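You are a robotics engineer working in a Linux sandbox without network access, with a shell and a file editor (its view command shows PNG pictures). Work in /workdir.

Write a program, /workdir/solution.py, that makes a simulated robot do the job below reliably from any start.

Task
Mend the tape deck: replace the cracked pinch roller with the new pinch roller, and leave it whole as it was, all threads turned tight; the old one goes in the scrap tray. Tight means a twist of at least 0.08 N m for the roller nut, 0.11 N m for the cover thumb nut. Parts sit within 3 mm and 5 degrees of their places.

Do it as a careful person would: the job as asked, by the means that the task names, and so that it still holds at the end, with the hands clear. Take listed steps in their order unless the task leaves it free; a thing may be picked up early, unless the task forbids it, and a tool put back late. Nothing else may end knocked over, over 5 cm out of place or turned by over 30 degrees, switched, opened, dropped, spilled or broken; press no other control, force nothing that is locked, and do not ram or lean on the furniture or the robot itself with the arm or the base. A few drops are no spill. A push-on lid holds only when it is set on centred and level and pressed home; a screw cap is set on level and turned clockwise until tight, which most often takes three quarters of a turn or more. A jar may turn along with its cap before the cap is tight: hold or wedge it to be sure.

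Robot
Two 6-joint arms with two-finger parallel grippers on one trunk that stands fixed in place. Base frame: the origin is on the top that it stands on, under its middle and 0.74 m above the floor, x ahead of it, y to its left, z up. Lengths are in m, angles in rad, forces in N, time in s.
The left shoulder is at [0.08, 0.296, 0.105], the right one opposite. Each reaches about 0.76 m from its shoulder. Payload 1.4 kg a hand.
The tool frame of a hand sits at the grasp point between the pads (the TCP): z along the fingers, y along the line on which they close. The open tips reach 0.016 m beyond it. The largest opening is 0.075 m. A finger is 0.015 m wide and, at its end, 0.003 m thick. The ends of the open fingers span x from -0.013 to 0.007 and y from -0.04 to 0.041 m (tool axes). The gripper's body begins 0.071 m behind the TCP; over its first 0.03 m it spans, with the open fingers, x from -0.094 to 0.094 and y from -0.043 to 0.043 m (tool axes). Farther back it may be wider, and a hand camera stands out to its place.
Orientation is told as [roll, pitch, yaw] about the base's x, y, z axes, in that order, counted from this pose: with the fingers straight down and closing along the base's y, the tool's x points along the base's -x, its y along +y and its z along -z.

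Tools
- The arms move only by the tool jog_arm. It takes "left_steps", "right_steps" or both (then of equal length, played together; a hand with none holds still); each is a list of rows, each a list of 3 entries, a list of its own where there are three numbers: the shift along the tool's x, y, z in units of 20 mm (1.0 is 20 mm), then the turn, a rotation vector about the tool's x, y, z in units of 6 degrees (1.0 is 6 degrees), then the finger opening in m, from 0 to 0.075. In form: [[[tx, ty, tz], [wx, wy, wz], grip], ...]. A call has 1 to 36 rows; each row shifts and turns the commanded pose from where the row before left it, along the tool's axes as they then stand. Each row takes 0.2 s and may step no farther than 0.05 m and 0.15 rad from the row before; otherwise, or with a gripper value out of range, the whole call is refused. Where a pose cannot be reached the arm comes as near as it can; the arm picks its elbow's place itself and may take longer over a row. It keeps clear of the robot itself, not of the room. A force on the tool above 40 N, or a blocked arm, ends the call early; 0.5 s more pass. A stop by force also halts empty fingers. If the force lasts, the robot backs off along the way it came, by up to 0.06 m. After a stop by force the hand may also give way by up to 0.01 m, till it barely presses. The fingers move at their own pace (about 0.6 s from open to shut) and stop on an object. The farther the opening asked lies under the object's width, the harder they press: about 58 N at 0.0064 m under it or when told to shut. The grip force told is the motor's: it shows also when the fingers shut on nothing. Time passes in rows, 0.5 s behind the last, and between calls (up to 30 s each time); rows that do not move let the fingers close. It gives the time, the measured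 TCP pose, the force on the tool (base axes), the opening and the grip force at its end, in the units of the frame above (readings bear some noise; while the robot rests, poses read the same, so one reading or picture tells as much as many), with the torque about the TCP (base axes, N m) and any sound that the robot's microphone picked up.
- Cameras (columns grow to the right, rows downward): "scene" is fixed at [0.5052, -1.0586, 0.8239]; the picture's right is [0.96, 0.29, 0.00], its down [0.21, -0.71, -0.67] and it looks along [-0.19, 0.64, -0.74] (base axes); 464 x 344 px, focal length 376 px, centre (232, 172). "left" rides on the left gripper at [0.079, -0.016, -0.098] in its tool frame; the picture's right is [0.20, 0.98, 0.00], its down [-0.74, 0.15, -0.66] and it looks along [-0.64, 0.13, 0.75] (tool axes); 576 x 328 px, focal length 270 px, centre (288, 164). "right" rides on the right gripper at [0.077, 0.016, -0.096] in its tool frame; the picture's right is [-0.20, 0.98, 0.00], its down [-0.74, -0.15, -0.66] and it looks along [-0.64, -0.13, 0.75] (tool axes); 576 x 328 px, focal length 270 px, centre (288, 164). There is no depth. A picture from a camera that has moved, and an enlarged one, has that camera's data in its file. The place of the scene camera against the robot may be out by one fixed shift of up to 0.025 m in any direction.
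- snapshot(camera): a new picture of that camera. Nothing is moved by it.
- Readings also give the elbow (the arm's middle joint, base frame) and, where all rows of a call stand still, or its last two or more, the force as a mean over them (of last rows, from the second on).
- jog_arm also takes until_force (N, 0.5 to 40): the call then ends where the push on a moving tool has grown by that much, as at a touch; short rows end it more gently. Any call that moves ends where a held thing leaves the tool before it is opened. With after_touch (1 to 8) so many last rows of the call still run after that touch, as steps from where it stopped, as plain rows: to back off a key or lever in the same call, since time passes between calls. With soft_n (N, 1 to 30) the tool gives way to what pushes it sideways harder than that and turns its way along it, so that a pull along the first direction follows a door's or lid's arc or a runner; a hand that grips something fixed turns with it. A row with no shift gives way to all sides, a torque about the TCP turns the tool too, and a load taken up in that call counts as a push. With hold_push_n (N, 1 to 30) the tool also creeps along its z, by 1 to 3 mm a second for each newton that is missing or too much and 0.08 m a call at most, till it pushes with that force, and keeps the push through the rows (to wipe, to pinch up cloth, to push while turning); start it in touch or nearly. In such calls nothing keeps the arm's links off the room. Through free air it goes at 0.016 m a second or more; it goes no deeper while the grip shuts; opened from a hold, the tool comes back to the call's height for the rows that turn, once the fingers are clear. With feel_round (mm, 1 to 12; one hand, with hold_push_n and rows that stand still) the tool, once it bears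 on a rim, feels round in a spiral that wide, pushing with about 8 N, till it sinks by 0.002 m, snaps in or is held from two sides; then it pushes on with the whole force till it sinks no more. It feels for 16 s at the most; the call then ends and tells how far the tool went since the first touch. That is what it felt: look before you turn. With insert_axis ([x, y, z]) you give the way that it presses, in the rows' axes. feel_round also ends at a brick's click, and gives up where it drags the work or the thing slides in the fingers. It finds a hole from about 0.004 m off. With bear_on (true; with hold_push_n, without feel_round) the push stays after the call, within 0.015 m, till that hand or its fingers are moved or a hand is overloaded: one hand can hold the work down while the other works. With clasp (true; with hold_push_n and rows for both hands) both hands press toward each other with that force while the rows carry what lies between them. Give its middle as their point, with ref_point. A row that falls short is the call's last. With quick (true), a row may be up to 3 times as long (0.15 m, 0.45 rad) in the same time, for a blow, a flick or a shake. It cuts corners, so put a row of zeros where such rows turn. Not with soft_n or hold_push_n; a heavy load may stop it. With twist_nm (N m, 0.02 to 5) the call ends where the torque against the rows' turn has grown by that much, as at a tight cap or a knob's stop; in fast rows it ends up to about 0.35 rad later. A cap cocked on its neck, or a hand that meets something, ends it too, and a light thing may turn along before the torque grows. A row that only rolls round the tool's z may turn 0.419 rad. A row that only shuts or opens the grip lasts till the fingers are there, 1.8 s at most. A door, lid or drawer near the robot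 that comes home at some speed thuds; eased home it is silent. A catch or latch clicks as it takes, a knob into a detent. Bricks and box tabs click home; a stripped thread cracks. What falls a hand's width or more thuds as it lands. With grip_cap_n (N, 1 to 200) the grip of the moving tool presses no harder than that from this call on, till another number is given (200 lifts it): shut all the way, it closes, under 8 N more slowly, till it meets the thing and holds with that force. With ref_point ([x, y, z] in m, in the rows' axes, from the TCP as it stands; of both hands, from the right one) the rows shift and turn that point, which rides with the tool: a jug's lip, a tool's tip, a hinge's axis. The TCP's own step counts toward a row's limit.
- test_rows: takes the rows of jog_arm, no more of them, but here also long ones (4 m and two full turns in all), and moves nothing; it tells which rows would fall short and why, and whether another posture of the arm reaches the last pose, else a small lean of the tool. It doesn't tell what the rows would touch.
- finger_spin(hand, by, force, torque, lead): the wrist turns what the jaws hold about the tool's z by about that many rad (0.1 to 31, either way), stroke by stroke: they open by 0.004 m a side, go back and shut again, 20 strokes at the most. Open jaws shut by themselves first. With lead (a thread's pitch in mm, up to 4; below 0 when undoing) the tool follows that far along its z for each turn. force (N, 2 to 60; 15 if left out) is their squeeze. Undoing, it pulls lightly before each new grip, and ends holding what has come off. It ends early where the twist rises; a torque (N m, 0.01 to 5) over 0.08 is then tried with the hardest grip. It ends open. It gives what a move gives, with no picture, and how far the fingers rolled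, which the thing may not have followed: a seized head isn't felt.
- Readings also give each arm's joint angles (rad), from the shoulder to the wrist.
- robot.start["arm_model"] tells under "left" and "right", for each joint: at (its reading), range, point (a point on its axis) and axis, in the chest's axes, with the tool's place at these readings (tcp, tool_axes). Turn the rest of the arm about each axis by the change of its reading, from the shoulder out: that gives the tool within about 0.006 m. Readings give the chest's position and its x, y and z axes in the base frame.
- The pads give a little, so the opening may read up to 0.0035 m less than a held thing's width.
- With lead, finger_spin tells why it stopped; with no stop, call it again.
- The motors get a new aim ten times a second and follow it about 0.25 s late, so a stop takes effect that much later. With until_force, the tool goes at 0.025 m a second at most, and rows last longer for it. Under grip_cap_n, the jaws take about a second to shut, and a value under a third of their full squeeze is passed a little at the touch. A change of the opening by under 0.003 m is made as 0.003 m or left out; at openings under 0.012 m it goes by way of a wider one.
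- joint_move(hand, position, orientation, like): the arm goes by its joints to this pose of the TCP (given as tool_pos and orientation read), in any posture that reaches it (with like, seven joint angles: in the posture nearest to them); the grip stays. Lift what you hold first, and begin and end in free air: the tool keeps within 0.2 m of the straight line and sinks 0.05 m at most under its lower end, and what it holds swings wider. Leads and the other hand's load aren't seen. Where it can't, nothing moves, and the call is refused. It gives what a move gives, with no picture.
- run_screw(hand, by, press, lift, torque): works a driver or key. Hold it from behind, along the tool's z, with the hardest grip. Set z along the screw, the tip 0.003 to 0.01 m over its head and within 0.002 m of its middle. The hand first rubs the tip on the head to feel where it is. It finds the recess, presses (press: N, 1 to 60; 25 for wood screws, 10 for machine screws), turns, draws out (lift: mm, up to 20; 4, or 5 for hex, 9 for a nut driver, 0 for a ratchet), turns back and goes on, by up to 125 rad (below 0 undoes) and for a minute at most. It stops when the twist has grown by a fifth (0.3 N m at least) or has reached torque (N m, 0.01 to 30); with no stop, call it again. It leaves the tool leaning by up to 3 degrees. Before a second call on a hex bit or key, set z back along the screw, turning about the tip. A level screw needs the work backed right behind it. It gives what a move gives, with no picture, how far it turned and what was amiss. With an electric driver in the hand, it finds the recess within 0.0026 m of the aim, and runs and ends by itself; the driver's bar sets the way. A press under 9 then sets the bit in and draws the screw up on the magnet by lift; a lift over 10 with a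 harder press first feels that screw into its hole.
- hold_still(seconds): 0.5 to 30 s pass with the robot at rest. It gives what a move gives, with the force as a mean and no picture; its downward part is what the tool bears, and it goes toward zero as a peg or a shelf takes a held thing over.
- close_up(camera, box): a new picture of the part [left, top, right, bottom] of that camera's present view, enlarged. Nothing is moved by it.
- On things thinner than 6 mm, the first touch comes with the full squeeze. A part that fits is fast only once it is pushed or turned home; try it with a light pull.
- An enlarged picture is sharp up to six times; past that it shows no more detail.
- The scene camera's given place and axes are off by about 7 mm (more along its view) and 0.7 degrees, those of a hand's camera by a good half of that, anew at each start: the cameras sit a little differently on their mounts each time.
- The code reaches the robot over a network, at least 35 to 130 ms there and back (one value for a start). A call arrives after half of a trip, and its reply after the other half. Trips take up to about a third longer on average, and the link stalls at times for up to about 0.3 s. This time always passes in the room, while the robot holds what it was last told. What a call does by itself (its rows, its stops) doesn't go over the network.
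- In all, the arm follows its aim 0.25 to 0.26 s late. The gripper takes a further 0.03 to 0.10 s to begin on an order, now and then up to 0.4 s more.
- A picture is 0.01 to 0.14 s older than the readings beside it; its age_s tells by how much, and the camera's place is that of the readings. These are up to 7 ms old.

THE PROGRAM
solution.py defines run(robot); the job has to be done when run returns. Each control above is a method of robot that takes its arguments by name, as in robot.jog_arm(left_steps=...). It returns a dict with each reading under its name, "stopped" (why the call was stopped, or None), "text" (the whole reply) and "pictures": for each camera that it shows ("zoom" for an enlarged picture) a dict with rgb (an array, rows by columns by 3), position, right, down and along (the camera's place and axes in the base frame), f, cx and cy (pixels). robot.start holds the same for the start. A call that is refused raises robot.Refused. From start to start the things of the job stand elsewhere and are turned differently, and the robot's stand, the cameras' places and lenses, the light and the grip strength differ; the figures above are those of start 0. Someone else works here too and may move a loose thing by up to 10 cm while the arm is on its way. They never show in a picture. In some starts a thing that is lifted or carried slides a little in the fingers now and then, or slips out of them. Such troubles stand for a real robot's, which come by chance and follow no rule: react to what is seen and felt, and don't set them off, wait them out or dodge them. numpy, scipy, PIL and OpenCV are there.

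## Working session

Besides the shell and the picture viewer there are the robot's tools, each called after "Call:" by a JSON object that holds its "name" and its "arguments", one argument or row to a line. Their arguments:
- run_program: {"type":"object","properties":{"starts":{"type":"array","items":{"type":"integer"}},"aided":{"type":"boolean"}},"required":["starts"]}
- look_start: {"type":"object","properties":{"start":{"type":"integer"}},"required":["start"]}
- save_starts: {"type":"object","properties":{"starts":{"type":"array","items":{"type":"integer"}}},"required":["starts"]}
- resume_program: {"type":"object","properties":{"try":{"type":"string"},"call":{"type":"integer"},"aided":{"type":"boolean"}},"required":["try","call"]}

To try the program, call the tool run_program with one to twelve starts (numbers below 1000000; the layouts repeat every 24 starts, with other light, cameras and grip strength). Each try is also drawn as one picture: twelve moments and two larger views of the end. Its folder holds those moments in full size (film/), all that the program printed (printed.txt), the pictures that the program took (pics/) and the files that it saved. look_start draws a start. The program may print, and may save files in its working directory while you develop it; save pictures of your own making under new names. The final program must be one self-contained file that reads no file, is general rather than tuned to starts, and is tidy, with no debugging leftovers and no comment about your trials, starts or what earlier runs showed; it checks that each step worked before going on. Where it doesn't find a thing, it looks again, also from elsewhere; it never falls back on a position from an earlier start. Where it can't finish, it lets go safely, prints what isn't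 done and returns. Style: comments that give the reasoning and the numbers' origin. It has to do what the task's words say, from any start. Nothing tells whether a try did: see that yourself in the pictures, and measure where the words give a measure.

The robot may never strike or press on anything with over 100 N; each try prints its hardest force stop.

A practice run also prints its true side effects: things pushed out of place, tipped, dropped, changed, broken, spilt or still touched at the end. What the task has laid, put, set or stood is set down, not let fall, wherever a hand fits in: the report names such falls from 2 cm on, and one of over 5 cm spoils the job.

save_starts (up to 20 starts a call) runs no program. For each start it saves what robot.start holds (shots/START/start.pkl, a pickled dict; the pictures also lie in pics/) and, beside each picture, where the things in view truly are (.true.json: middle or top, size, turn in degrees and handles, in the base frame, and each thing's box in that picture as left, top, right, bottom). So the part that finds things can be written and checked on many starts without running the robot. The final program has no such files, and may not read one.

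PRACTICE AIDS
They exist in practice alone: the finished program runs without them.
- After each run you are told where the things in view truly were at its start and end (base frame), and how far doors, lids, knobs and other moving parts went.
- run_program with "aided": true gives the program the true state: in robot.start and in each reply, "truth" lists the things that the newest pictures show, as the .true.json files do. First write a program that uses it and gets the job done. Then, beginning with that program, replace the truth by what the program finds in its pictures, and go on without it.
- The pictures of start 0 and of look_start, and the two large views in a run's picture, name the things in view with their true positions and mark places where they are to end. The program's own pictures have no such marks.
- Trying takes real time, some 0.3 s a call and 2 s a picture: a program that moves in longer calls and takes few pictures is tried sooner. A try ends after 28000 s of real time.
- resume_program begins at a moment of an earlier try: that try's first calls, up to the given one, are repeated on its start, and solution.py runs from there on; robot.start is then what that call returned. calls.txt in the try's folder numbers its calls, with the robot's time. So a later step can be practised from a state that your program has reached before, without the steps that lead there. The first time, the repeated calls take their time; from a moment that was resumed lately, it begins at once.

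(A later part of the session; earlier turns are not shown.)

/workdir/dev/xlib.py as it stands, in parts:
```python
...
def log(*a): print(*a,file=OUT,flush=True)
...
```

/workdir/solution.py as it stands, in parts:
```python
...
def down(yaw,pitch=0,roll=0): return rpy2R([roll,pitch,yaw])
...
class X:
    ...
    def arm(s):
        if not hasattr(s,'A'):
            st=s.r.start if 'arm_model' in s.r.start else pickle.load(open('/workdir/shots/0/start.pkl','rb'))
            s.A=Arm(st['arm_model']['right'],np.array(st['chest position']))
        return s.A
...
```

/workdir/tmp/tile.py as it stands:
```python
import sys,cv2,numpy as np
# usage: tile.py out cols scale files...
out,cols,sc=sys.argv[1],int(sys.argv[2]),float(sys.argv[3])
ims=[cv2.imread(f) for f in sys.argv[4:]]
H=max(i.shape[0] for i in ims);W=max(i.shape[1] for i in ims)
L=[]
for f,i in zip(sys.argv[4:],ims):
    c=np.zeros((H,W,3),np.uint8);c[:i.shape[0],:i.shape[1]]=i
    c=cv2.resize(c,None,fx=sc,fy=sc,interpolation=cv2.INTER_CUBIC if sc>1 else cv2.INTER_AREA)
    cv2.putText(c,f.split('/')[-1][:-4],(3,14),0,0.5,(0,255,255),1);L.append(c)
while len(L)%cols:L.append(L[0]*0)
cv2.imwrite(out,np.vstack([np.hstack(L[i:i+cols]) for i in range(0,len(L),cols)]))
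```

```bash
cd /workdir; python3 - <<'E'
import pickle
L=pickle.load(open('runs/007_start1/log.pkl','rb'))
for i in list(range(14,22))+list(range(44,48))+list(range(56,69)):
    r=L[i][2];print(i,L[i][0][:4],r['time'],r['right_tool_pos'],r['right_orientation'],r['right_joint angles'],r['right_elbow'],r['right_ft_force'])
E
```

```text
14 jog_ 14.7 [0.3234, -0.386, 0.1364] [-0.033, 0.005, -0.78] [-0.363, 0.187, 0.0, 1.576, 1.396, 1.599, 0.417] [0.1249, -0.325, 0.364] [0.9, -0.3, 0.8]
15 jog_ 15.5 [0.3236, -0.3862, 0.1362] [-0.033, 0.003, -0.78] [-0.363, 0.187, 0.0, 1.576, 1.395, 1.6, 0.417] [0.1249, -0.325, 0.364] [-0.9, -0.4, 0.1]
16 jog_ 16.3 [0.3234, -0.3861, 0.1357] [-0.033, 0.007, -0.782] [-0.363, 0.19, 0.0, 1.576, 1.395, 1.599, 0.419] [0.1249, -0.325, 0.364] [-2.2, 0.0, 0.2]
17 jog_ 17.2 [0.3229, -0.3868, 0.1359] [-0.033, 0.007, -0.784] [-0.367, 0.188, 0.0, 1.576, 1.396, 1.599, 0.417] [0.1249, -0.325, 0.364] [-1.6, 0.2, -0.5]
18 jog_ 18.0 [0.3227, -0.3869, 0.136] [-0.031, 0.007, -0.785] [-0.368, 0.188, 0.0, 1.576, 1.396, 1.597, 0.417] [0.1249, -0.325, 0.364] [-1.3, 1.0, -0.6]
19 jog_ 18.8 [0.3217, -0.3862, 0.1363] [-0.033, 0.012, -0.785] [-0.368, 0.188, 0.0, 1.576, 1.401, 1.597, 0.417] [0.1249, -0.325, 0.364] [-0.9, 1.7, -0.2]
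20 jog_ 19.7 [0.3216, -0.3862, 0.1365] [-0.035, 0.012, -0.785] [-0.368, 0.188, 0.0, 1.576, 1.401, 1.597, 0.417] [0.1249, -0.325, 0.364] [-0.1, 0.7, -0.5]
21 jog_ 20.5 [0.3207, -0.3871, 0.1369] [-0.035, 0.014, -0.789] [-0.372, 0.188, 0.0, 1.574, 1.407, 1.597, 0.417] [0.1249, -0.325, 0.364] [-1.5, 0.2, -1.6]
44 jog_ 40.2 [0.3188, -0.3911, 0.1566] [0.018, -0.012, -0.784] [-0.405, 0.152, 0.0, 1.534, 1.438, 1.559, 0.379] [0.1149, -0.324, 0.3659] [0.4, -1.0, 0.7]
45 hold 42.8 [0.3193, -0.3906, 0.1563] [0.017, -0.012, -0.782] [-0.403, 0.154, 0.0, 1.534, 1.436, 1.559, 0.379] [0.1149, -0.324, 0.3659] [0.0, -0.7, 2.2]
46 hold 45.5 [0.3191, -0.3903, 0.1559] [0.017, -0.012, -0.782] [-0.401, 0.154, 0.0, 1.536, 1.436, 1.559, 0.379] [0.1149, -0.324, 0.3659] [0.2, -0.4, 1.4]
47 hold 48.1 [0.3191, -0.3902, 0.1557] [0.017, -0.01, -0.78] [-0.401, 0.154, 0.0, 1.536, 1.436, 1.559, 0.379] [0.116, -0.3238, 0.3661] [0.2, -1.1, 0.8]
56 jog_ 66.4 [0.3191, -0.3891, 0.1486] [-0.003, 0.006, -0.784] [-0.393, 0.169, 0.0, 1.548, 1.429, 1.571, 0.391] [0.1201, -0.325, 0.3651] [0.2, -1.5, -1.1]
57 jog_ 73.4 [0.3192, -0.3901, 0.1482] [-0.002, 0.005, -0.789] [-0.396, 0.171, 0.0, 1.548, 1.428, 1.571, 0.393] [0.1201, -0.325, 0.3651] [-0.5, -0.1, -1.1]
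58 jog_ 80.5 [0.3195, -0.3893, 0.1493] [-0.004, 0.006, -0.785] [-0.393, 0.171, 0.0, 1.543, 1.433, 1.571, 0.393] [0.1201, -0.325, 0.3651] [-0.5, -0.2, 0.6]
59 jog_ 87.5 [0.3195, -0.3903, 0.1486] [-0.002, 0.001, -0.787] [-0.394, 0.169, 0.0, 1.548, 1.428, 1.571, 0.391] [0.1189, -0.3252, 0.365] [-0.3, 0.0, -0.7]
60 jog_ 92.1 [0.3188, -0.39, 0.1486] [-0.003, 0.005, -0.783] [-0.394, 0.169, 0.0, 1.548, 1.429, 1.573, 0.389] [0.12, -0.3248, 0.365] [-0.2, 0.4, -0.7]
61 jog_ 96.8 [0.3194, -0.3902, 0.1501] [0.0, 0.002, -0.784] [-0.396, 0.169, 0.0, 1.541, 1.433, 1.571, 0.387] [0.12, -0.3248, 0.365] [-0.1, 1.1, 0.4]
62 jog_ 101.4 [0.3187, -0.3899, 0.1484] [-0.005, 0.005, -0.787] [-0.394, 0.169, 0.0, 1.55, 1.429, 1.574, 0.393] [0.12, -0.3248, 0.365] [-0.9, -0.7, 0.1]
63 jog_ 106.1 [0.3188, -0.3895, 0.1499] [-0.002, 0.005, -0.782] [-0.394, 0.169, 0.0, 1.545, 1.435, 1.571, 0.387] [0.12, -0.3248, 0.365] [-0.7, -0.7, -0.6]
64 jog_ 106.9 [0.3188, -0.3895, 0.1499] [-0.002, 0.005, -0.782] [-0.394, 0.169, 0.0, 1.543, 1.435, 1.571, 0.387] [0.12, -0.3248, 0.365] [-0.2, 1.2, -0.1]
65 jog_ 107.8 [0.3189, -0.3895, 0.1499] [-0.002, 0.005, -0.782] [-0.394, 0.169, 0.0, 1.543, 1.435, 1.571, 0.387] [0.12, -0.3248, 0.365] [-0.7, 0.2, 0.0]
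66 jog_ 108.6 [0.3189, -0.3895, 0.15] [-0.002, 0.005, -0.78] [-0.394, 0.169, 0.0, 1.543, 1.435, 1.571, 0.387] [0.12, -0.3248, 0.365] [-0.3, 0.7, -0.2]
67 jog_ 109.5 [0.3189, -0.3895, 0.15] [-0.002, 0.005, -0.78] [-0.394, 0.169, 0.0, 1.543, 1.435, 1.571, 0.387] [0.12, -0.3248, 0.365] [-0.7, 0.9, 0.7]
68 jog_ 110.3 [0.3189, -0.3895, 0.15] [-0.002, 0.005, -0.78] [-0.394, 0.169, 0.0, 1.543, 1.435, 1.571, 0.387] [0.12, -0.3248, 0.365] [-0.2, 0.1, -0.7]
```

```bash
cd /workdir
mkdir -p src; cat > src/10_geometry.py <<'E'
import cv2
import numpy as np
from scipy.optimize import least_squares
from scipy.spatial.transform import Rotation

MM = 1e-3
DEG = np.pi / 180


class Failure(Exception):
    """A step did not work and cannot be repaired."""


# ---------------------------------------------------------------- geometry

def turn(vector):
    return Rotation.from_rotvec(vector).as_matrix()


def turn_vector(matrix):
    return Rotation.from_matrix(matrix[:3, :3]).as_rotvec()


def frame(point=(0, 0, 0), axes=None):
    result = np.eye(4)
    result[:3, 3] = point
    if axes is not None:
        result[:3, :3] = axes
    return result


def inverse(pose):
    return frame(-pose[:3, :3].T @ pose[:3, 3], pose[:3, :3].T)


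def apply(pose, points):
    return np.asarray(points) @ pose[:3, :3].T + pose[:3, 3]


def nudged(pose, step):
    """The pose shifted by step[:3] and turned about its own origin by step[3:]."""
    return frame(pose[:3, 3] + step[:3], turn(step[3:]) @ pose[:3, :3])


def difference(pose, other):
    """The step that nudges other to pose."""
    return np.r_[pose[:3, 3] - other[:3, 3], turn_vector(pose[:3, :3] @ other[:3, :3].T)]


FINGERS_DOWN = np.diag([-1.0, 1.0, -1.0])


def upright(point, yaw):
    """A tool pose with the fingers straight down; the hand camera looks along yaw."""
    return frame(point, turn([0, 0, yaw]) @ FINGERS_DOWN)


def yaw_of(tool):
    return np.arctan2(-tool[1, 0], -tool[0, 0])


def raised(pose, height):
    return frame(pose[:3, 3] + [0, 0, height], pose[:3, :3])


def read_pose(reading):
    axes = Rotation.from_euler('xyz', reading['right_orientation']).as_matrix()
    return frame(reading['right_tool_pos'], axes @ FINGERS_DOWN)


class Kinematics:
    """The right arm's six joints (the model's third entry is a fixed dummy)."""
    JOINTS = [0, 1, 3, 4, 5, 6]

    def __init__(self, start):
        model = start['arm_model']['right']
        chest = frame(start['chest position'], np.array(start['chest axes']).T)
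        self.at = np.array(model['at'])[self.JOINTS]
        self.low, self.high = np.array(model['range'])[self.JOINTS].T
        self.points = apply(chest, np.array(model['point'])[self.JOINTS])
        axes = np.array(model['axis'])[self.JOINTS] @ chest[:3, :3].T
        self.axes = axes / np.linalg.norm(axes, axis=1, keepdims=True)
        tool_axes = Rotation.from_matrix(np.array(model['tool_axes']).T).as_matrix()
        self.tool = chest @ frame(model['tcp'], tool_axes)

    def forward(self, joints):
        """The tool's pose and the Jacobian of its shift and turn."""
        chain, points, axes = np.eye(4), [], []
        for point, axis, r in zip(self.points, self.axes, turn(self.axes * (joints - self.at)[:, None])):
            points.append(apply(chain, point))
            axes.append(chain[:3, :3] @ axis)
            chain = chain @ frame(point - r @ point, r)
        tool = chain @ self.tool
        return tool, np.c_[np.cross(axes, tool[:3, 3] - points), axes].T

    def pose(self, joints):
        return self.forward(joints)[0]

    def solve(self, target, joints, low, high):
        """Joints within low..high for the target; out of reach, the tool leans but keeps its place."""
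        weight = np.array([1, 1, 1, 0.01, 0.01, 0.01])
        joints = np.clip(joints, low, high)
        for _ in range(40):
            tool, jacobian = self.forward(joints)
            error, jacobian = weight * difference(target, tool), weight[:, None] * jacobian
            free = np.ones(6, bool)
            for _ in range(3):
                step = np.zeros(6)
                part = jacobian[:, free]
                step[free] = np.linalg.solve(part.T @ part + 1e-8 * np.eye(free.sum()), part.T @ error)
                blocked = ((joints <= low) & (step < 0)) | ((joints >= high) & (step > 0))
                if not blocked.any():
                    break
                free &= ~blocked
            size = np.abs(step).max()
            joints = np.clip(joints + step * min(1, 0.3 / max(size, 1e-9)), low, high)
            if size < 1e-5:
                break
        return joints

E
cat > src/20_edges.py <<'E'

# ---------------------------------------------------------------- fitting outlines to pictures
# An outline is an array with a row per sample: point, tangent, outward direction and
# polarity (+1: brighter outside, -1: darker outside, 0: either).

def line(a, b, outward, count, polarity):
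    a, b = np.array(a) * MM, np.array(b) * MM
    share = 0.03 + 0.94 * (np.arange(count) + 0.5) / count
    fixed = np.r_[(b - a) / np.linalg.norm(b - a), outward, polarity]
    return np.c_[a + share[:, None] * (b - a), np.tile(fixed, (count, 1))]


def circle(centre, radius, count, polarity):
    angle = (np.arange(count) + 0.5) * 2 * np.pi / count
    out = np.c_[np.cos(angle), np.sin(angle), 0 * angle]
    return np.c_[(np.array(centre) + radius * out) * MM, np.cross([0, 0, 1], out), out, np.full(count, polarity)]


def rectangle(x0, x1, y0, y1, z, spacing, polarity):
    nx, ny = int((x1 - x0) / spacing), int((y1 - y0) / spacing)
    return np.vstack([line((x0, y0, z), (x1, y0, z), (0, -1, 0), nx, polarity),
                      line((x0, y1, z), (x1, y1, z), (0, 1, 0), nx, polarity),
                      line((x0, y0, z), (x0, y1, z), (-1, 0, 0), ny, polarity),
                      line((x1, y0, z), (x1, y1, z), (1, 0, 0), ny, polarity)])


def facing(outline, eye):
    """Which samples lie on a side that is turned towards the eye."""
    return np.sum(outline[:, 6:9] * (eye - outline[:, :3]), axis=1) > 0


def box(x0, x1, y0, y1, z0, z1):
    return np.array([(x, y, z) for x in (x0, x1) for y in (y0, y1) for z in (z0, z1)]) * MM


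def drum(x, y, radius, z0, z1):
    return np.vstack([circle((x, y, z), radius, 12, 0)[:, :3] for z in (z0, z1)])


class Picture:
    """A picture with its lens. A view is the pose of some thing in the camera's axes."""

    def __init__(self, data):
        self.rgb = data['rgb']
        self.size = np.array(self.rgb.shape[1::-1])
        self.focal = data['f']
        self.centre = np.array([data['cx'], data['cy']]) - 0.5      # pixel centres are whole numbers here
        axes = np.array([data['right'], data['down'], data['along']]).T
        self.camera = frame(data['position'], Rotation.from_matrix(axes).as_matrix())
        # A lens blurs light, not grey values: edges lie true only once the gamma is undone.
        self.light = cv2.GaussianBlur((self.rgb.astype(np.float32) / 255) ** 2.2, (0, 0), 0.7)

    def project(self, view, points):
        seen = apply(view, points)
        return self.focal * seen[..., :2] / np.maximum(seen[..., 2:], 0.005) + self.centre

    def on_plane(self, view, pixel, height):
        """Where the pixel's ray meets the plane z = height of the viewed frame."""
        camera = inverse(view)
        ray = camera[:3, :3] @ np.r_[(np.asarray(pixel) - self.centre) / self.focal, 1]
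        return camera[:3, 3] + ray * (height - camera[2, 3]) / ray[2]

    def mask(self, view, solids, margin=3):
        """The pixels that convex solids (arrays of corners) cover."""
        covered = np.zeros(self.rgb.shape[:2], np.uint8)
        for corners in solids:
            if apply(view, corners)[:, 2].min() > 0.005:
                hull = cv2.convexHull(np.round(self.project(view, corners)).astype(np.int32))
                cv2.fillConvexPoly(covered, hull, 1)
                cv2.polylines(covered, [hull], True, 1, 2 * margin)
        return covered > 0

    def shows(self, view, points, hidden=None):
        pixels = np.round(self.project(view, points)).astype(int)
        inside = np.all((pixels > 3) & (pixels < self.size - 4), axis=1) & (apply(view, points)[:, 2] > 0.02)
        if hidden is not None:
            inside[inside] = ~hidden[pixels[inside, 1], pixels[inside, 0]]
        return inside

    def normals(self, view, outline):
        """The samples' pixels and their outward normals in the picture."""
        pixels = self.project(view, outline[:, :3])
        along = self.project(view, outline[:, :3] + 1e-4 * outline[:, 3:6]) - pixels
        out = self.project(view, outline[:, :3] + 1e-4 * outline[:, 6:9]) - pixels
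        normals = along[:, ::-1] * [1, -1] / (np.linalg.norm(along, axis=1, keepdims=True) + 1e-12)
        return pixels, normals * np.where(np.sum(normals * out, axis=1) < 0, -1, 1)[:, None]

    def sample(self, image, pixels):
        pixels = pixels.astype(np.float32)
        return cv2.remap(image, pixels[..., 0], pixels[..., 1], cv2.INTER_LINEAR, borderMode=cv2.BORDER_REPLICATE)

    def edges(self, pixels, normals, polarity, reach):
        """Offset along each normal to the best edge within reach, and its contrast in grey values."""
        offsets = np.arange(-reach - 1.5, reach + 1.51, 0.5)
        grid = pixels[:, None] + offsets[None, :, None] * normals[:, None]
        side = (normals[:, ::-1] * [1, -1])[:, None]
        profile = sum(self.sample(self.light, grid + k * side) for k in (-1.5, 0, 1.5)) / 3
        rise, offsets = profile[:, 4:] - profile[:, :-4], offsets[2:-2]
        slope = np.where(polarity[:, None] * rise.sum(2) < 0, 0, np.linalg.norm(rise, axis=2))
        level = (profile[:, 4:] + profile[:, :-4]).mean(2) / 2 + 0.01
        contrast = (slope * 255 / 2.2 * level ** (1 / 2.2 - 1))[:, 1:-1]
        contrast *= (slope[:, 1:-1] >= slope[:, :-2]) & (slope[:, 1:-1] >= slope[:, 2:])
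        best = np.argmax(contrast * (1 - 0.5 * (offsets[1:-1] / (reach + 1)) ** 2), axis=1)
        rows = np.arange(len(best))
        a, b, c = (slope[rows, best + k] for k in range(3))
        peak = np.clip(0.5 * (a - c) / np.minimum(a - 2 * b + c, -1e-9), -1, 1)
        return offsets[best + 1] + 0.5 * peak, contrast[rows, best]

    def gradient_field(self, blur, hidden=None):
        """Gradients of about unit length at clear edges, whatever the lighting."""
        grey = cv2.GaussianBlur(np.log(self.rgb.astype(np.float32).mean(2) + 20), (0, 0), blur)
        field = np.dstack([cv2.Sobel(grey, cv2.CV_32F, 1, 0), cv2.Sobel(grey, cv2.CV_32F, 0, 1)])
        field /= np.linalg.norm(field, axis=2, keepdims=True) + 0.4 / blur
        if hidden is not None:
            field[hidden] = 0
        return field


class Fit:
    """Moves a body, by edges in a picture, from a guessed pose to its true one.

    world is the view of the frame in which the pose counts; outline(view) gives the body's
    visible samples; spread is how far the guess may be out (x, y, z and three turns).
    """

    def __init__(self, picture, world, guess, outline, spread, reaches, least_contrast=10):
        self.pose, self.share, self.count = guess, 0.0, 0
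        prior = np.diag(1 / np.asarray(spread, float) ** 2)
        self.information = np.zeros((6, 6))
        for reach in reaches:
            samples = outline(world @ self.pose)
            if len(samples) < 6:
                self.share, self.count = 0.0, 0
                return
            pixels, normals = picture.normals(world @ self.pose, samples)
            offsets, contrast = picture.edges(pixels, normals, samples[:, 9], reach)
            found = contrast > least_contrast
            goals, normals, points = (pixels + offsets[:, None] * normals)[found], normals[found], samples[found, :3]
            scale = max(reach / 5, 0.3)
            for _ in range(5):
                seen = apply(world @ self.pose, points)
                misses = np.sum((goals - picture.project(world @ self.pose, points)) * normals, axis=1)
                pull = np.c_[normals, -np.sum(normals * seen[:, :2], axis=1) / seen[:, 2]]
                pull = (pull * picture.focal / seen[:, 2:]) @ world[:3, :3]
                jacobian = np.c_[pull, np.cross(points @ self.pose[:3, :3].T, pull)]
                # Cauchy weights; neighbouring samples err alike, so each counts for a quarter.
                weighted = jacobian.T / (4 * (scale ** 2 + misses ** 2))
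                self.information = weighted @ jacobian
                step = np.linalg.solve(self.information + prior,
                                       weighted @ misses - prior @ difference(self.pose, guess))
                self.pose = nudged(self.pose, step)
            self.count = int(np.sum(np.abs(misses) < 2.5 * scale))
            self.share = self.count / len(samples)


def best_shift(picture, field, view, samples, reach, stride):
    """The shift in pixels that lays the samples best on the gradient field, and its score."""
    pixels, normals = picture.normals(view, samples)
    steps = np.arange(-reach, reach + 1, stride)
    shifts = np.stack(np.meshgrid(steps, steps), -1).reshape(-1, 2)
    grid = (pixels[None] + shifts[:, None]).astype(np.float32)
    along = np.einsum('sij,ij->si', cv2.remap(field, grid[..., 0], grid[..., 1], cv2.INTER_NEAREST), normals)
    scores = np.where(samples[:, 9] == 0, 0.6 * np.abs(along), along * samples[:, 9]).sum(1)
    return shifts[scores.argmax()], scores.max()

E
cat > src/30_shapes.py <<'E'

# ---------------------------------------------------------------- shapes, in mm, measured from pictures
# Deck frame: the origin is on the table midway between the two cover studs, x runs along the
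# cover from the supply side to the take-up side, y towards the reels, z up.

DECK_TOP = 68.5
STUDS = (-70, 70)


def deck_outline(eye):
    parts = [rectangle(-78.2, 78.2, -36.2, 36.9, DECK_TOP + 0.2, 5, 1),         # the dark plate
             line((-169, -46.6, DECK_TOP), (169, -46.6, DECK_TOP), (0, -1, 0), 50, 0),
             line((-169, 221.7, DECK_TOP), (169, 221.7, DECK_TOP), (0, 1, 0), 50, 0)]
    for side in (-1, 1):
        reel = circle((88 * side, 138, 73.5), 43.55, 48, 1)
        reel[facing(reel, eye), 2] = DECK_TOP * MM      # its near side shows its foot
        parts += [reel, circle((140 * side, 30, 85.7), 11, 16, 0)]
        if side * eye[0] < 169 * MM:                    # a wooden cheek, seen from the inside
            parts += [line((169.15 * side, -46, DECK_TOP), (169.15 * side, 221, DECK_TOP), (side, 0, 0), 40, -1),
                      line((181.4 * side, -46, 69.85), (181.4 * side, 221, 69.85), (side, 0, 0), 40, 1)]
    return np.vstack(parts)


def cover_outline(eye):
    """In the cover's frame, which is the deck's when the cover is on."""
    rim = rectangle(-86, 86, -28, 28, 110, 5, 1)
    return np.vstack([rectangle(-52.1, 52.1, -12.2, 12.2, 111.1, 3, -1), rim[~facing(rim, eye)]])


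COVER_SOLID = box(-86, 86, -28, 28, 69, 111)

# A finger's outline in the tool frame, y counted from its inner face: the outer edge
# from the tip upwards, and the inner face's edge across the tip and up its far side.
FINGER_OUTER = np.array([(6.8, 2.76, 16.2), (6.86, 7.71, -12.0), (6.88, 23.29, -49.5)])
FINGER_INNER = np.array([(6.22, 0.07, 15.46), (-4.14, 0.07, 15.62), (-15.7, 0.07, 2.85), (-36.6, 0, -21.7)])
FINGER_ROOT = np.array([(8, 26, -58), (8, 0, -58), (-50, 0, -40)])


def finger_outline(opening):
    parts = []
    for side in (-1, 1):
        outer, inner = ((p + [0, opening / 2 / MM, 0]) * [1, side, 1] for p in (FINGER_OUTER, FINGER_INNER))
        parts += [line(outer[0], outer[1], (0, side, 0), 20, 1), line(outer[1], outer[2], (0, side, 0), 16, 1)]
        if side < 0 or opening > 0.042:                 # else the camera is behind that inner face
            parts += [line(inner[0], inner[1], (0, -side, 0), 8, 1), line(inner[1], inner[2], (0, -side, 0), 14, 1)]
        parts.append(line(0.9 * outer[0] + 0.1 * inner[0], 0.4 * outer[0] + 0.6 * inner[0], (0.3, 0, 1), 3, 1))
    return np.vstack(parts)


def hand_solids(opening):
    solids = [box(-50, 12, -70, 70, -75, -57)]
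    for side in (-1, 1):
        for corners in (np.vstack([FINGER_OUTER[:2], FINGER_INNER]),
                        np.vstack([FINGER_OUTER[1:], FINGER_INNER[2:], FINGER_ROOT])):
            solids.append((corners * MM + [0, opening / 2, 0]) * [1, side, 1])
    return solids

E
cat > src/40_arm.py <<'E'

# ---------------------------------------------------------------- the arm

class Arm:
    """Moves the right hand to true poses, given in the deck frame.

    The motors' readings are out by a fixed angle at each joint. These angles and the deck's
    place are fitted to the hand poses seen in pictures; what is left over at the latest
    picture is added as a local correction.
    """
    # How far each joint trails its command while it slides (rad), from ramps up and down.
    FRICTION = np.array([9, 16, 14, 9, 13, 13]) * 1e-3

    def __init__(self, robot):
        self.robot = robot
        self.kinematics = Kinematics(robot.start)
        self.offsets = np.zeros(6)
        self.deck = np.eye(4)
        self.correction = np.zeros(6)
        self.sightings = []
        self.take(robot.start)
        self.command = self.joints.copy()
        self.goal = self.joints.copy()
        self.grip = min(self.opening, 0.075)

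    def take(self, reply):
        """Keeps a reply's readings. Angles read to 0.1 degree only, so the place is matched exactly."""
        self.reading = reply
        self.opening = reply['right_width']
        rough = np.array(reply['right_joint angles'])[Kinematics.JOINTS]
        self.joints = self.kinematics.solve(read_pose(reply), rough, rough - 0.02, rough + 0.02)
        return reply

    def model(self, joints):
        return inverse(self.deck) @ self.kinematics.pose(joints + self.offsets)

    def pose(self, joints=None):
        return nudged(self.model(self.joints if joints is None else joints), self.correction)

    def joints_for(self, pose, near=None):
        # The margin leaves room for the command to lead the joint by its friction.
        low, high = self.kinematics.low + 0.035, self.kinematics.high - 0.035
        near = self.goal if near is None else near
        target = self.deck @ nudged(pose, -self.correction)
        return self.kinematics.solve(target, near + self.offsets, low + self.offsets, high + self.offsets) - self.offsets

    def learn(self, seen, refit):
        """Takes in the hand's true pose as a picture showed it."""
        if refit:
            self.sightings.append((self.joints, seen))
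            start = self.deck

            def misses(x):
                deck = nudged(start, np.r_[x[6:9], 0, 0, x[9]])
                rows = [difference(deck @ pose, self.kinematics.pose(joints + x[:6])) for joints, pose in self.sightings]
                # Good to 0.5 mm and 0.2 degrees; the big joints are seldom out by over a degree.
                return np.r_[(np.array(rows) / np.repeat([0.5 * MM, 0.2 * DEG], 3)).ravel(),
                             x[:6] / (np.array([1, 0.5, 0.5, 3, 3, 3]) * DEG)]

            x = least_squares(misses, np.r_[self.offsets, np.zeros(4)], x_scale=0.01, loss='soft_l1', f_scale=2,
                              max_nfev=8).x
            self.offsets, self.deck = x[:6], nudged(start, np.r_[x[6:9], 0, 0, x[9]])
        self.correction = difference(seen, self.model(self.joints))

    def play(self, commands, **options):
        """Sends joint commands, one a row, as the relative tool steps that jog_arm takes."""
        rows, last = [], self.kinematics.pose(self.command)
        for joints in commands:
            self.command = np.clip(joints, self.kinematics.low + 0.004, self.kinematics.high - 0.004)
            pose = self.kinematics.pose(self.command)
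            step = inverse(last) @ pose
            shift, spin = step[:3, 3], turn_vector(step)
            parts = int(max(np.linalg.norm(shift) / 0.048, np.linalg.norm(spin) / 0.145)) + 1
            for k in range(parts):
                rows.append([(turn(-spin * k / parts) @ shift / parts / 0.02).tolist(),
                             (spin / parts / (6 * DEG)).tolist(), float(self.grip)])
            last = pose
        for first in range(0, len(rows), 36):
            reply = self.take(self.robot.jog_arm(right_steps=rows[first:first + 36], **options))
            if reply['stopped']:
                break
        return reply

    def path(self, poses, pace=0.02, spin=0.12):
        """Joints along straight lines through the poses, a row every pace (m) or spin (rad)."""
        joints, path, last = self.goal, [], self.pose(self.goal)
        for pose in poses:
            step = difference(pose, last)
            count = int(max(np.linalg.norm(step[:3]) / pace, np.linalg.norm(step[3:]) / spin)) + 1
            for k in range(1, count + 1):
                joints = self.joints_for(nudged(last, step * k / count), joints)
                path.append(joints)
            last = pose
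        return np.array(path)

    def follow(self, path, **options):
        """Runs along a joint path, each command leading its joint by the friction."""
        moves = np.diff(np.vstack([self.joints, path]), axis=0)
        commands = path + self.FRICTION * np.clip(moves / 0.003, -1, 1)
        self.goal = path[-1]
        return self.play([*commands, commands[-1], self.goal], **options)

    def move(self, *poses, pace=0.02, **options):
        return self.follow(self.path(poses, pace), **options)

    def shake(self, rows=10):
        """A dying to-and-fro of the command lets every joint settle in the middle of its friction."""
        sizes = np.linspace(2.6, 1.3, rows) * (-1) ** np.arange(rows)
        return self.play([*(self.goal + size * self.FRICTION for size in sizes), self.goal])

    def set_grip(self, opening, **options):
        self.grip = opening
        return self.play([self.command], **options)

E
cat > src/50_eyes.py <<'E'

# ---------------------------------------------------------------- the hand camera

class Eyes:
    """Finds the hand's true pose over the deck from the hand camera's pictures."""

    def __init__(self, robot, arm):
        self.robot, self.arm = robot, arm
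        # The pose of the tool in the camera's axes: as told at first, then as the fingers show.
        self.tool_view = inverse(Picture(robot.start['pictures']['right']).camera) @ read_pose(robot.start)
        self.cover = np.eye(4)
        self.clutter = []

    def snapshot(self, camera='right'):
        return Picture(self.robot.snapshot(camera=camera)['pictures'][camera])

    def close_up(self, picture, view, point, zoom):
        half = picture.size / zoom / 2
        middle = np.clip(picture.project(view, point), half, picture.size - half)
        corners = np.round(np.r_[middle - half, middle + half]).astype(int).tolist()
        return Picture(self.robot.close_up(camera='right', box=corners)['pictures']['zoom'])

    def fit_fingers(self, picture, reaches):
        samples = finger_outline(self.arm.opening)
        # The camera sits up to 12 mm and half a degree off its told place.
        fit = Fit(picture, np.eye(4), self.tool_view, lambda view: samples[picture.shows(view, samples[:, :3])],
                  [6 * MM] * 3 + [0.25 * DEG] * 3, reaches)
        return fit

    def deck_samples(self, picture, view, hand_mask):
        eye = inverse(view)[:3, 3]
        samples = deck_outline(eye)
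        hidden = hand_mask | picture.mask(view, self.clutter)
        if self.cover is None:
            return samples[picture.shows(view, samples[:, :3], hidden)]
        samples = samples[picture.shows(view, samples[:, :3], hidden | picture.mask(view @ self.cover, [COVER_SOLID]))]
        if np.allclose(self.cover, np.eye(4)):
            cover = cover_outline(eye)
            samples = np.vstack([samples, cover[picture.shows(view, cover[:, :3], hidden)]])
        return samples

    def track(self, picture, tool, search=0):
        """Fits the deck in the picture, given a guess of the tool's pose; search is in pixels."""
        hand_mask = picture.mask(self.tool_view, hand_solids(self.arm.opening))
        # The deck is fitted as a body that turns about the place of the fingertips.
        pivot = frame(tool[:3, 3])
        view = self.tool_view @ inverse(tool)

        def outline(v):
            samples = self.deck_samples(picture, v @ inverse(pivot), hand_mask)
            samples[:, :3] -= pivot[:3, 3]
            return samples

        guess, spread, reaches = pivot, [3 * MM] * 3 + [1.5 * DEG] * 3, (6, 4, 2.5, 1.5)
        if search:
            field, samples, best = picture.gradient_field(3, hand_mask), outline(view @ pivot), -np.inf
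            for spin in np.stack(np.meshgrid(*[np.arange(-6, 7, 3) * DEG] * 3), -1).reshape(-1, 3):
                pose = nudged(pivot, np.r_[0, 0, 0, spin])
                shift, score = best_shift(picture, field, view @ pose, samples, search, 4)
                if score > best:
                    depth = np.median(apply(view @ pose, samples[:, :3])[:, 2])
                    best, guess = score, nudged(pose, np.r_[view[:2, :3].T @ shift * depth / picture.focal, 0, 0, 0])
            spread, reaches = [20 * MM] * 3 + [5 * DEG] * 3, (14, 10, 8) + reaches
        fit = Fit(picture, view, guess, outline, spread, reaches)
        fit.tool = pivot @ inverse(fit.pose) @ tool
        return fit

    def look(self, refit=False, search=0):
        """Takes a picture and corrects the arm's idea of its pose; returns picture and deck view."""
        picture = self.snapshot()
        fit = self.track(picture, self.arm.pose(), search)
        if fit.share < 0.5 and not search:
            fit = self.track(picture, self.arm.pose(), 24)
        if fit.share >= 0.5:
            self.arm.learn(fit.tool, refit)
        return picture, self.tool_view @ inverse(self.arm.pose()), fit

E
cat > dev/harness.py <<'E'

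# ======== dev harness
import pickle, time
np.set_printoptions(precision=2, suppress=True, linewidth=200)
OUT=open('trace.txt','w')
class Rec:
    def __init__(s,r): s.r=r;s.start=r.start;s.Refused=r.Refused;s.log=[('start',{},r.start)];s.t=0
    def __getattr__(s,name):
        def f(**k):
            r=getattr(s.r,name)(**k);s.log.append((name,k,r));s.t=r.get('time',s.t)
            ex={a:v for a,v in r.items() if not a.startswith(('left_','right_','chest','text','pictures','truth','time','right joints allow','taken')) and v is not None and name!='close_up'}
            if ex: log('   !!',name,ex)
            return r
        return f
    def save(s): pickle.dump(s.log,open('log.pkl','wb'))
REC=None
def log(*a): print(f'[{len(REC.log)-1} {REC.t:.0f}s]',*a,file=OUT,flush=True)
def show(arm,tag,target=None):
    P=arm.pose();r=arm.reading
    tilt=np.degrees(turn_vector(P[:3,:3]@upright((0,0,0),yaw_of(P))[:3,:3].T))[:2]
    log(tag,'p',P[:3,3]*1e3,'yaw %.0f'%np.degrees(yaw_of(P)),'tilt',tilt.round(1),*(() if target is None else('err',difference(P,target)[:3]*1e3)),'F',r['right_ft_force'],'M',r['right_moment'],'w %.1f'%(arm.opening*1e3),r['right_grip_force'])
def savestate(name,arm,eyes,**k):
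    pickle.dump(dict(arm={a:v for a,v in arm.__dict__.items() if a not in('robot','kinematics')},kin=arm.kinematics.__dict__,eyes={a:v for a,v in eyes.__dict__.items() if a not in('robot','arm')},call=len(REC.log)-1,**k),open(name+'.pkl','wb'));log('STATE',name)
def loadstate(f,robot):
    d=pickle.load(open(f,'rb'));arm=Arm.__new__(Arm);arm.__dict__.update(d['arm']);arm.robot=robot;arm.kinematics=Kinematics.__new__(Kinematics);arm.kinematics.__dict__.update(d['kin'])
    eyes=Eyes.__new__(Eyes);eyes.__dict__.update(d['eyes']);eyes.robot=robot;eyes.arm=arm;return arm,eyes,d
def run(robot):
    global REC
    REC=Rec(robot)
    try: main(REC)
    finally: REC.save()
def boot(robot):
    arm=Arm(robot);eyes=Eyes(robot,arm);arm.deck=frame((.2985,-.3805,0),turn([0,0,-45*DEG]))
    P=arm.pose();P[2,3]=0.165
    arm.move(P,upright((0,0,.165),0))
    pic=eyes.snapshot()
    f=eyes.fit_fingers(pic,(16,10,6,4,2));eyes.tool_view=f.pose;log('fingers',f.share,inverse(f.pose)[:3,3]*1e3)
    z=eyes.close_up(pic,eyes.tool_view,[0,0,0],2.6);f=eyes.fit_fingers(z,(5,3,2));eyes.tool_view=f.pose;log('fingers',f.share,inverse(f.pose)[:3,3]*1e3)
    for i,(p,yaw) in enumerate([((0,0,.165),0),((-.07,0,.155),0),((-.07,0,.155),80),((.07,0,.155),80),((.07,0,.155),-30),((0,.09,.13),0)]):
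        if i:arm.move(upright(p,yaw*DEG))
        before=arm.pose();pic,view,f=eyes.look(True,48 if i==0 else 0);d=difference(arm.pose(),before)
        log('look',f.share,f.count,d[:3]*1e3,np.degrees(d[3:]),'off',np.degrees(arm.offsets),'corr',arm.correction[:3]*1e3)
    return arm,eyes
E
cat > dev/e4.py <<'E'
def main(robot):
    arm,eyes=boot(robot)
    savestate('booted',arm,eyes)
    arm.move(upright((0,.05,.155),0),upright((-.07,0,.15),0));arm.set_grip(0.04)
    eyes.look()
    T=upright((-.07,0,.128),0)
    arm.move(T,pace=0.008);show(arm,'moved',T)
    arm.shake();show(arm,'shaken',T)
    pic,view,f=eyes.look();show(arm,'looked %.2f'%f.share,T);eyes.close_up(pic,view,[-.07,0,.118],4)
    arm.goal=arm.joints_for(T);arm.shake();show(arm,'shaken',T)
    savestate('atnut',arm,eyes)
    arm.set_grip(0.0,grip_cap_n=20);show(arm,'gripped',T)
    pic,view,f=eyes.look();show(arm,'looked %.2f'%f.share,T);eyes.close_up(pic,view,[-.07,0,.118],4)
    for i in range(3):
        r=arm.take(robot.finger_spin(hand='right',by=-6.28,force=25,lead=-1));log(r['text'][-700:]);show(arm,'spun')
        pic,view,f=eyes.look();show(arm,'looked %.2f'%f.share,T);eyes.close_up(pic,view,[-.07,0,.118],4);log([t for t in robot.log[-1][2].get('truth',[]) if 'nut' in t['name']])
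        if arm.opening<0.025:break
E
cat > dev/build.sh <<'E'
#!/bin/bash
cd /workdir; cat src/[0-5]*.py dev/harness.py "$@" > solution.py
E
chmod +x dev/build.sh; dev/build.sh dev/e4.py
```

```text
(no output)
```

Call:
{"name": "run_program", "arguments": {
  "starts": [1],
  "aided": true
}}

```text
start 1: the program ran to its end; ended at 268 s after 34 calls; force stops 0; side effects: none; picture: runs/008_start1/film.png
truly, at the start (base frame, m): new pinch roller middle [0.157, -0.18, 0.007], turned -26.0 degrees; head cover middle [0.298, -0.38, 0.09], turned -45.0 degrees; cover thumb nut middle [0.249, -0.331, 0.116], turned -45.0 degrees; cover thumb nut middle [0.348, -0.43, 0.116], turned -45.0 degrees; deck scrap top [0.493, -0.567, 0.004], turned -54.0 degrees; tape deck middle [0.361, -0.318, 0.062], turned -45.0 degrees; scrap tray middle [0.493, -0.567, 0.013], turned -54.0 degrees
truly, at the end (base frame, m): head cover middle [0.298, -0.381, 0.09], turned -44.0 degrees; cover thumb nut middle [0.249, -0.331, 0.119], turned -76.0 degrees; cover thumb nut middle [0.348, -0.43, 0.116], turned -44.0 degrees; deck scrap top [0.493, -0.567, 0.004], turned -54.0 degrees; tape deck middle [0.361, -0.318, 0.062], turned -45.0 degrees; scrap tray middle [0.493, -0.567, 0.013], turned -54.0 degrees; leaflet middle [0.633, -0.158, 0.133], turned -51.0 degrees
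```

```bash
cd /workdir; cat $(ls -d runs/*|tail -1)/trace.txt
```

```text
[2 4s] fingers 0.9754098360655737 [ 82.71  17.21 -98.36]
[3 4s] fingers 0.989247311827957 [ 82.84  16.89 -98.54]
[4 4s] look 0.7868852459016393 240 [ 2.   -4.69  1.2 ] [ 3.1  -2.75  4.71] off [ 0.29 -0.26 -0.24 -0.27 -0.3  -0.41] corr [-0.01 -0.06 -0.04]
[6 8s] look 0.8514851485148515 258 [-1.38  2.66  0.1 ] [ 0.33  0.49 -0.21] off [ 0.   -0.05 -0.12 -3.47 -1.87 -4.76] corr [0.18 0.11 0.07]
[8 11s] look 0.9301075268817204 346 [-0.47  1.36 -0.05] [0.05 0.15 0.16] off [ 0.    0.24 -0.07 -3.81 -1.9  -5.16] corr [-0.19  0.41 -0.08]
[10 14s] look 0.9885057471264368 344 [-1.24  0.94  0.6 ] [ 0.13  0.28 -0.09] off [-0.01  0.14 -0.1  -3.64 -1.93 -4.78] corr [-0.93  0.59  0.31]
[12 19s] look 0.9529411764705882 162 [ 0.26 -0.77  0.27] [-0.25 -0.08  0.35] off [-0.01  0.01 -0.11 -3.46 -1.93 -5.03] corr [-0.3  -0.07  0.34]
[14 21s] look 0.9369369369369369 208 [ 0.89 -0.81  0.24] [ 0.02 -0.34 -0.18] off [-0.   -0.14 -0.07 -3.35 -1.91 -5.16] corr [ 0.23 -0.61  0.37]
[14 21s] STATE booted
[18 27s] moved p [-71.2    0.46 127.38] yaw -0 tilt [-0.2  0.3] err [-1.2   0.46 -0.62] F [0.8, 0.1, 0.2] M [0.01, 0.02, 0.0] w 40.0 0.0
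[19 31s] shaken p [-70.6    0.3  128.12] yaw 0 tilt [-0.   0.1] err [-0.6   0.3   0.12] F [-0.7, -0.1, 0.0] M [-0.02, 0.02, 0.01] w 40.0 0.1
[20 31s] looked 0.93 p [-71.01   0.47 128.  ] yaw 0 tilt [-0.1  0.1] err [-1.01  0.47  0.  ] F [-0.7, -0.1, 0.0] M [-0.02, 0.02, 0.01] w 40.0 0.1
[22 35s] shaken p [-70.47  -0.23 127.8 ] yaw -0 tilt [0.  0.1] err [-0.47 -0.23 -0.2 ] F [1.0, 0.0, -0.5] M [-0.01, 0.02, 0.03] w 40.0 0.1
[22 35s] STATE atnut
[23 37s] gripped p [-70.7    0.15 127.91] yaw -0 tilt [0.  0.1] err [-0.7   0.15 -0.09] F [-0.6, 0.3, 0.3] M [0.03, -0.05, -0.03] w 21.5 17.0
[24 37s] looked 0.86 p [-70.97   0.14 127.83] yaw -0 tilt [-0.   0.1] err [-0.97  0.14 -0.17] F [-0.6, 0.3, 0.3] M [0.03, -0.05, -0.03] w 21.5 17.0
[26 143s]    !! finger_spin {'fingers rolled': -6.283, 'strokes': 7}
[26 143s] -0.3, -0.4]
left_mean force: [-0.07, 0.36, 0.12]
left_moment: [-0.01, -0.01, 0.01]
left_width: 0.075
left_grip_force: 0.1
left_joint angles: [0.199, 0.066, 0.0, 1.751, 1.328, 1.56, 0.188]
left_elbow: [0.097, 0.293, 0.3679]
right_tool_pos: [0.2506, -0.3301, 0.1269]
right_orientation: [-0.033, 0.052, -0.327]
right_ft_force: [0.3, 0.5, -0.7]
right_mean force: [-0.24, -0.06, 0.11]
right_moment: [0.04, 0.04, -0.03]
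right_width: 0.075
right_grip_force: 0.0
right_joint angles: [-0.171, -0.084, 0.0, 1.909, 1.374, 1.595, 0.155]
right_elbow: [0.058, -0.2998, 0.3681]
chest position: [0.0001, 0.0002, 0.105]
chest axes: [[1.0, 0.0, 0.0], [0.0, 1.0, 0.0], [0.0, 0.0, 1.0]]
fingers rolled: -6.283
strokes: 7
[26 143s] spun p [-68.65   0.6  127.29] yaw 31 tilt [ 0.3 -0.2] F [0.3, 0.5, -0.7] M [0.04, 0.04, -0.03] w 75.0 0.0
[27 143s] looked 0.79 p [-68.68   1.91 127.96] yaw 31 tilt [-0.1 -0.1] err [ 1.32  1.91 -0.04] F [0.3, 0.5, -0.7] M [0.04, 0.04, -0.03] w 75.0 0.0
[28 143s] [{'name': 'cover thumb nut', 'centre': [0.249, -0.331, 0.117], 'size': [0.023, 0.022, 0.013], 'yaw': -51.0, 'tilt': 0, 'foot_top_z': [0.111, 0.124]}, {'name': 'cover thumb nut', 'centre': [0.348, -0.43, 0.116], 'size': [0.023, 0.022, 0.013], 'yaw': -44.0, 'tilt': 0, 'foot_top_z': [0.11, 0.123]}]
[29 212s]    !! finger_spin {'fingers rolled': -6.283, 'strokes': 4}
[29 212s] .7, -0.3, -0.3]
left_mean force: [-0.08, -0.11, -0.07]
left_moment: [0.0, 0.04, 0.0]
left_width: 0.075
left_grip_force: 0.0
left_joint angles: [0.199, 0.066, 0.0, 1.751, 1.328, 1.56, 0.188]
left_elbow: [0.097, 0.293, 0.3679]
right_tool_pos: [0.2455, -0.3283, 0.1312]
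right_orientation: [-0.024, 0.047, -0.358]
right_ft_force: [0.0, -0.8, -0.1]
right_mean force: [0.05, -0.12, -0.03]
right_moment: [0.01, 0.01, 0.0]
right_width: 0.0749
right_grip_force: 0.1
right_joint angles: [-0.18, -0.11, 0.0, 1.915, 1.389, 1.587, 0.176]
right_elbow: [0.051, -0.2979, 0.3671]
chest position: [0.0001, 0.0002, 0.105]
chest axes: [[1.0, 0.0, 0.0], [0.0, 1.0, 0.0], [0.0, 0.0, 1.0]]
fingers rolled: -6.283
strokes: 4
[29 212s] spun p [-73.58  -0.51 132.39] yaw 29 tilt [ 0.6 -0.1] F [0.0, -0.8, -0.1] M [0.01, 0.01, 0.0] w 74.9 0.1
[30 212s] looked 0.81 p [-73.36  -0.97 132.44] yaw 29 tilt [ 0.6 -0.1] err [-3.36 -0.97  4.44] F [0.0, -0.8, -0.1] M [0.01, 0.01, 0.0] w 74.9 0.1
[31 212s] [{'name': 'cover thumb nut', 'centre': [0.249, -0.331, 0.118], 'size': [0.023, 0.022, 0.013], 'yaw': -61.0, 'tilt': 0, 'foot_top_z': [0.112, 0.125]}, {'name': 'cover thumb nut', 'centre': [0.348, -0.43, 0.116], 'size': [0.023, 0.022, 0.013], 'yaw': -44.0, 'tilt': 0, 'foot_top_z': [0.11, 0.123]}]
[32 268s]    !! finger_spin {'fingers rolled': -6.283, 'strokes': 4}
[32 268s] [0.0, 0.8, 0.3]
left_mean force: [0.04, 0.09, 0.15]
left_moment: [-0.01, 0.04, 0.03]
left_width: 0.075
left_grip_force: 0.1
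left_joint angles: [0.199, 0.066, 0.0, 1.751, 1.328, 1.56, 0.188]
left_elbow: [0.097, 0.293, 0.3679]
right_tool_pos: [0.2499, -0.3297, 0.1373]
right_orientation: [-0.049, 0.059, -0.421]
right_ft_force: [-1.0, 0.8, -0.1]
right_mean force: [-0.18, 0.04, -0.3]
right_moment: [0.02, 0.03, 0.02]
right_width: 0.075
right_grip_force: 0.1
right_joint angles: [-0.18, -0.079, 0.0, 1.864, 1.426, 1.604, 0.241]
right_elbow: [0.0591, -0.3001, 0.368]
chest position: [0.0001, 0.0002, 0.105]
chest axes: [[1.0, 0.0, 0.0], [0.0, 1.0, 0.0], [0.0, 0.0, 1.0]]
fingers rolled: -6.283
strokes: 4
[32 268s] spun p [-69.51   0.97 138.4 ] yaw 25 tilt [-0.9  0.2] F [-1.0, 0.8, -0.1] M [0.02, 0.03, 0.02] w 75.0 0.1
[33 268s] looked 0.84 p [-70.32   1.86 138.21] yaw 25 tilt [-0.8  0.1] err [-0.32  1.86 10.21] F [-1.0, 0.8, -0.1] M [0.02, 0.03, 0.02] w 75.0 0.1
[34 268s] [{'name': 'cover thumb nut', 'centre': [0.249, -0.331, 0.119], 'size': [0.023, 0.022, 0.013], 'yaw': -76.0, 'tilt': 0, 'foot_top_z': [0.112, 0.125]}, {'name': 'cover thumb nut', 'centre': [0.348, -0.43, 0.116], 'size': [0.023, 0.022, 0.013], 'yaw': -44.0, 'tilt': 0, 'foot_top_z': [0.11, 0.123]}]
```

```bash
cd /workdir; python3 tmp/tile.py tmp/a.png 3 1 $(ls runs/008_start1/pics/*.png | tail -10 | sed -n '1,4p;6p;10p')
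```

```text
(no output)
```

View /workdir/tmp/a.png

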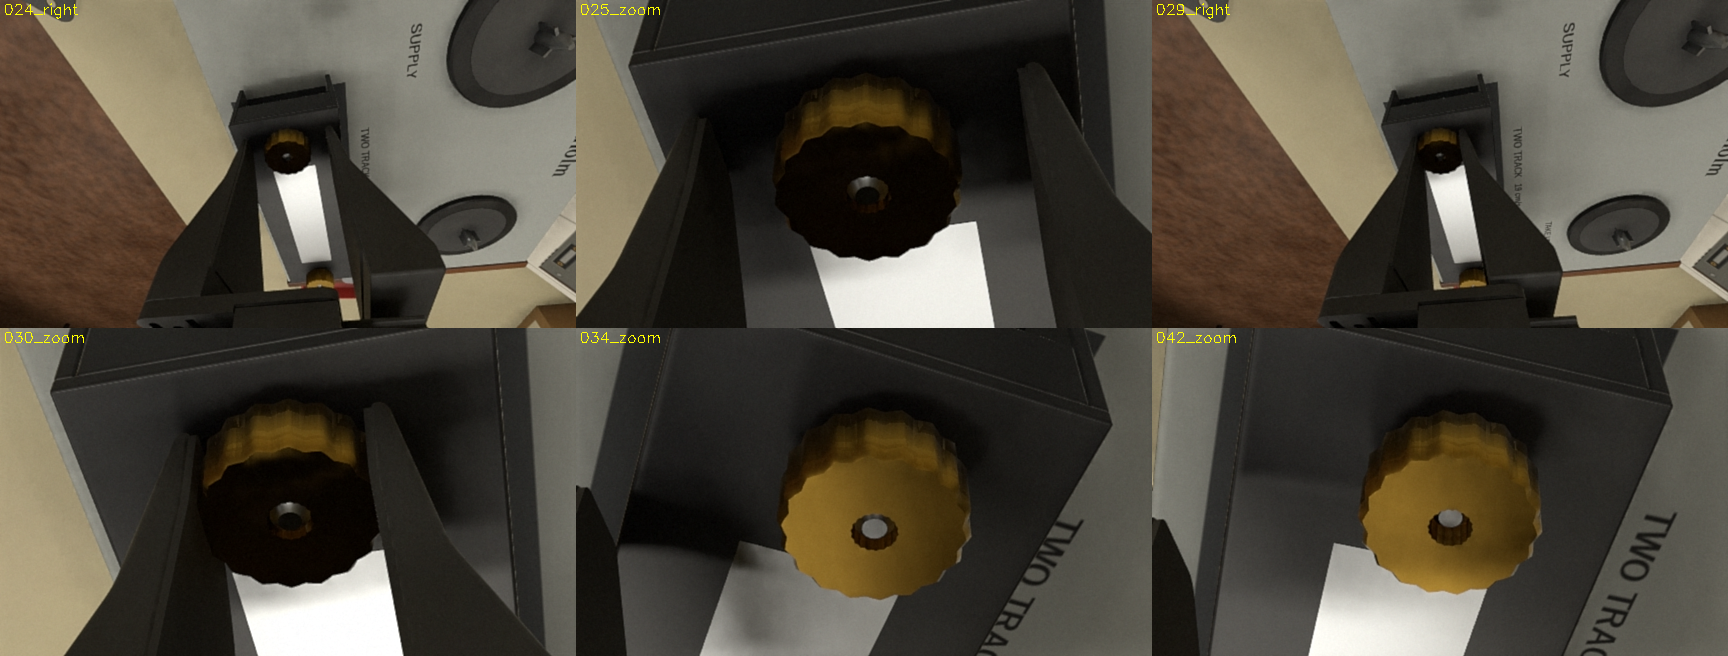

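```bash
cd /workdir
cat > dev/e5.py <<'E'
def truth(robot,key='nut'):
    for n,k,r in robot.log[::-1]:
        if 'truth' in r: return [(t['name'],t['centre'],t['yaw'],t['tilt']) for t in r['truth'] if key in t['name']]
def main(robot):
    arm,eyes,d=loadstate('/workdir/runs/008_start1/atnut.pkl',robot)
    z=.1285;mid=36*DEG;half=105*DEG;t0=time.time()
    for i in range(30):
        arm.move(*[upright((-.07,0,z),a) for a in np.linspace(yaw_of(arm.pose()) if i==0 else mid+half,mid-half,5)][1:]);show(arm,'back',upright((-.07,0,z),0))
        arm.set_grip(0,grip_cap_n=25)
        arm.move(*[upright((-.07,0,z+.0005*k/4),a) for k,a in enumerate(np.linspace(mid-half,mid+half,5))][1:]);z+=.00047
        z0=arm.pose()[2,3];g=arm.goal
        arm.move(upright((-.07,0,z+.007),mid+half),pace=.003)
        show(arm,f'{i} pulled {1e3*(arm.pose()[2,3]-z0):.1f}')
        if i%3==0:eyes.snapshot();log(truth(robot)[0],time.time()-t0)
        if arm.pose()[2,3]-z0>.004: break
        arm.follow(np.array([g]));arm.set_grip(.04)
    pic,view,f=eyes.look();show(arm,'looked %.2f'%f.share);eyes.close_up(pic,view,[-.07,0,.125],4);log(truth(robot))
    arm.move(upright((-.07,0,.155),mid+half),pace=.005)
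    pic,view,f=eyes.look();show(arm,'looked %.2f'%f.share);eyes.close_up(pic,view,[-.07,0,.135],3);log(truth(robot))
    savestate('off',arm,eyes)
E
dev/build.sh dev/e5.py
```

```text
(no output)
```

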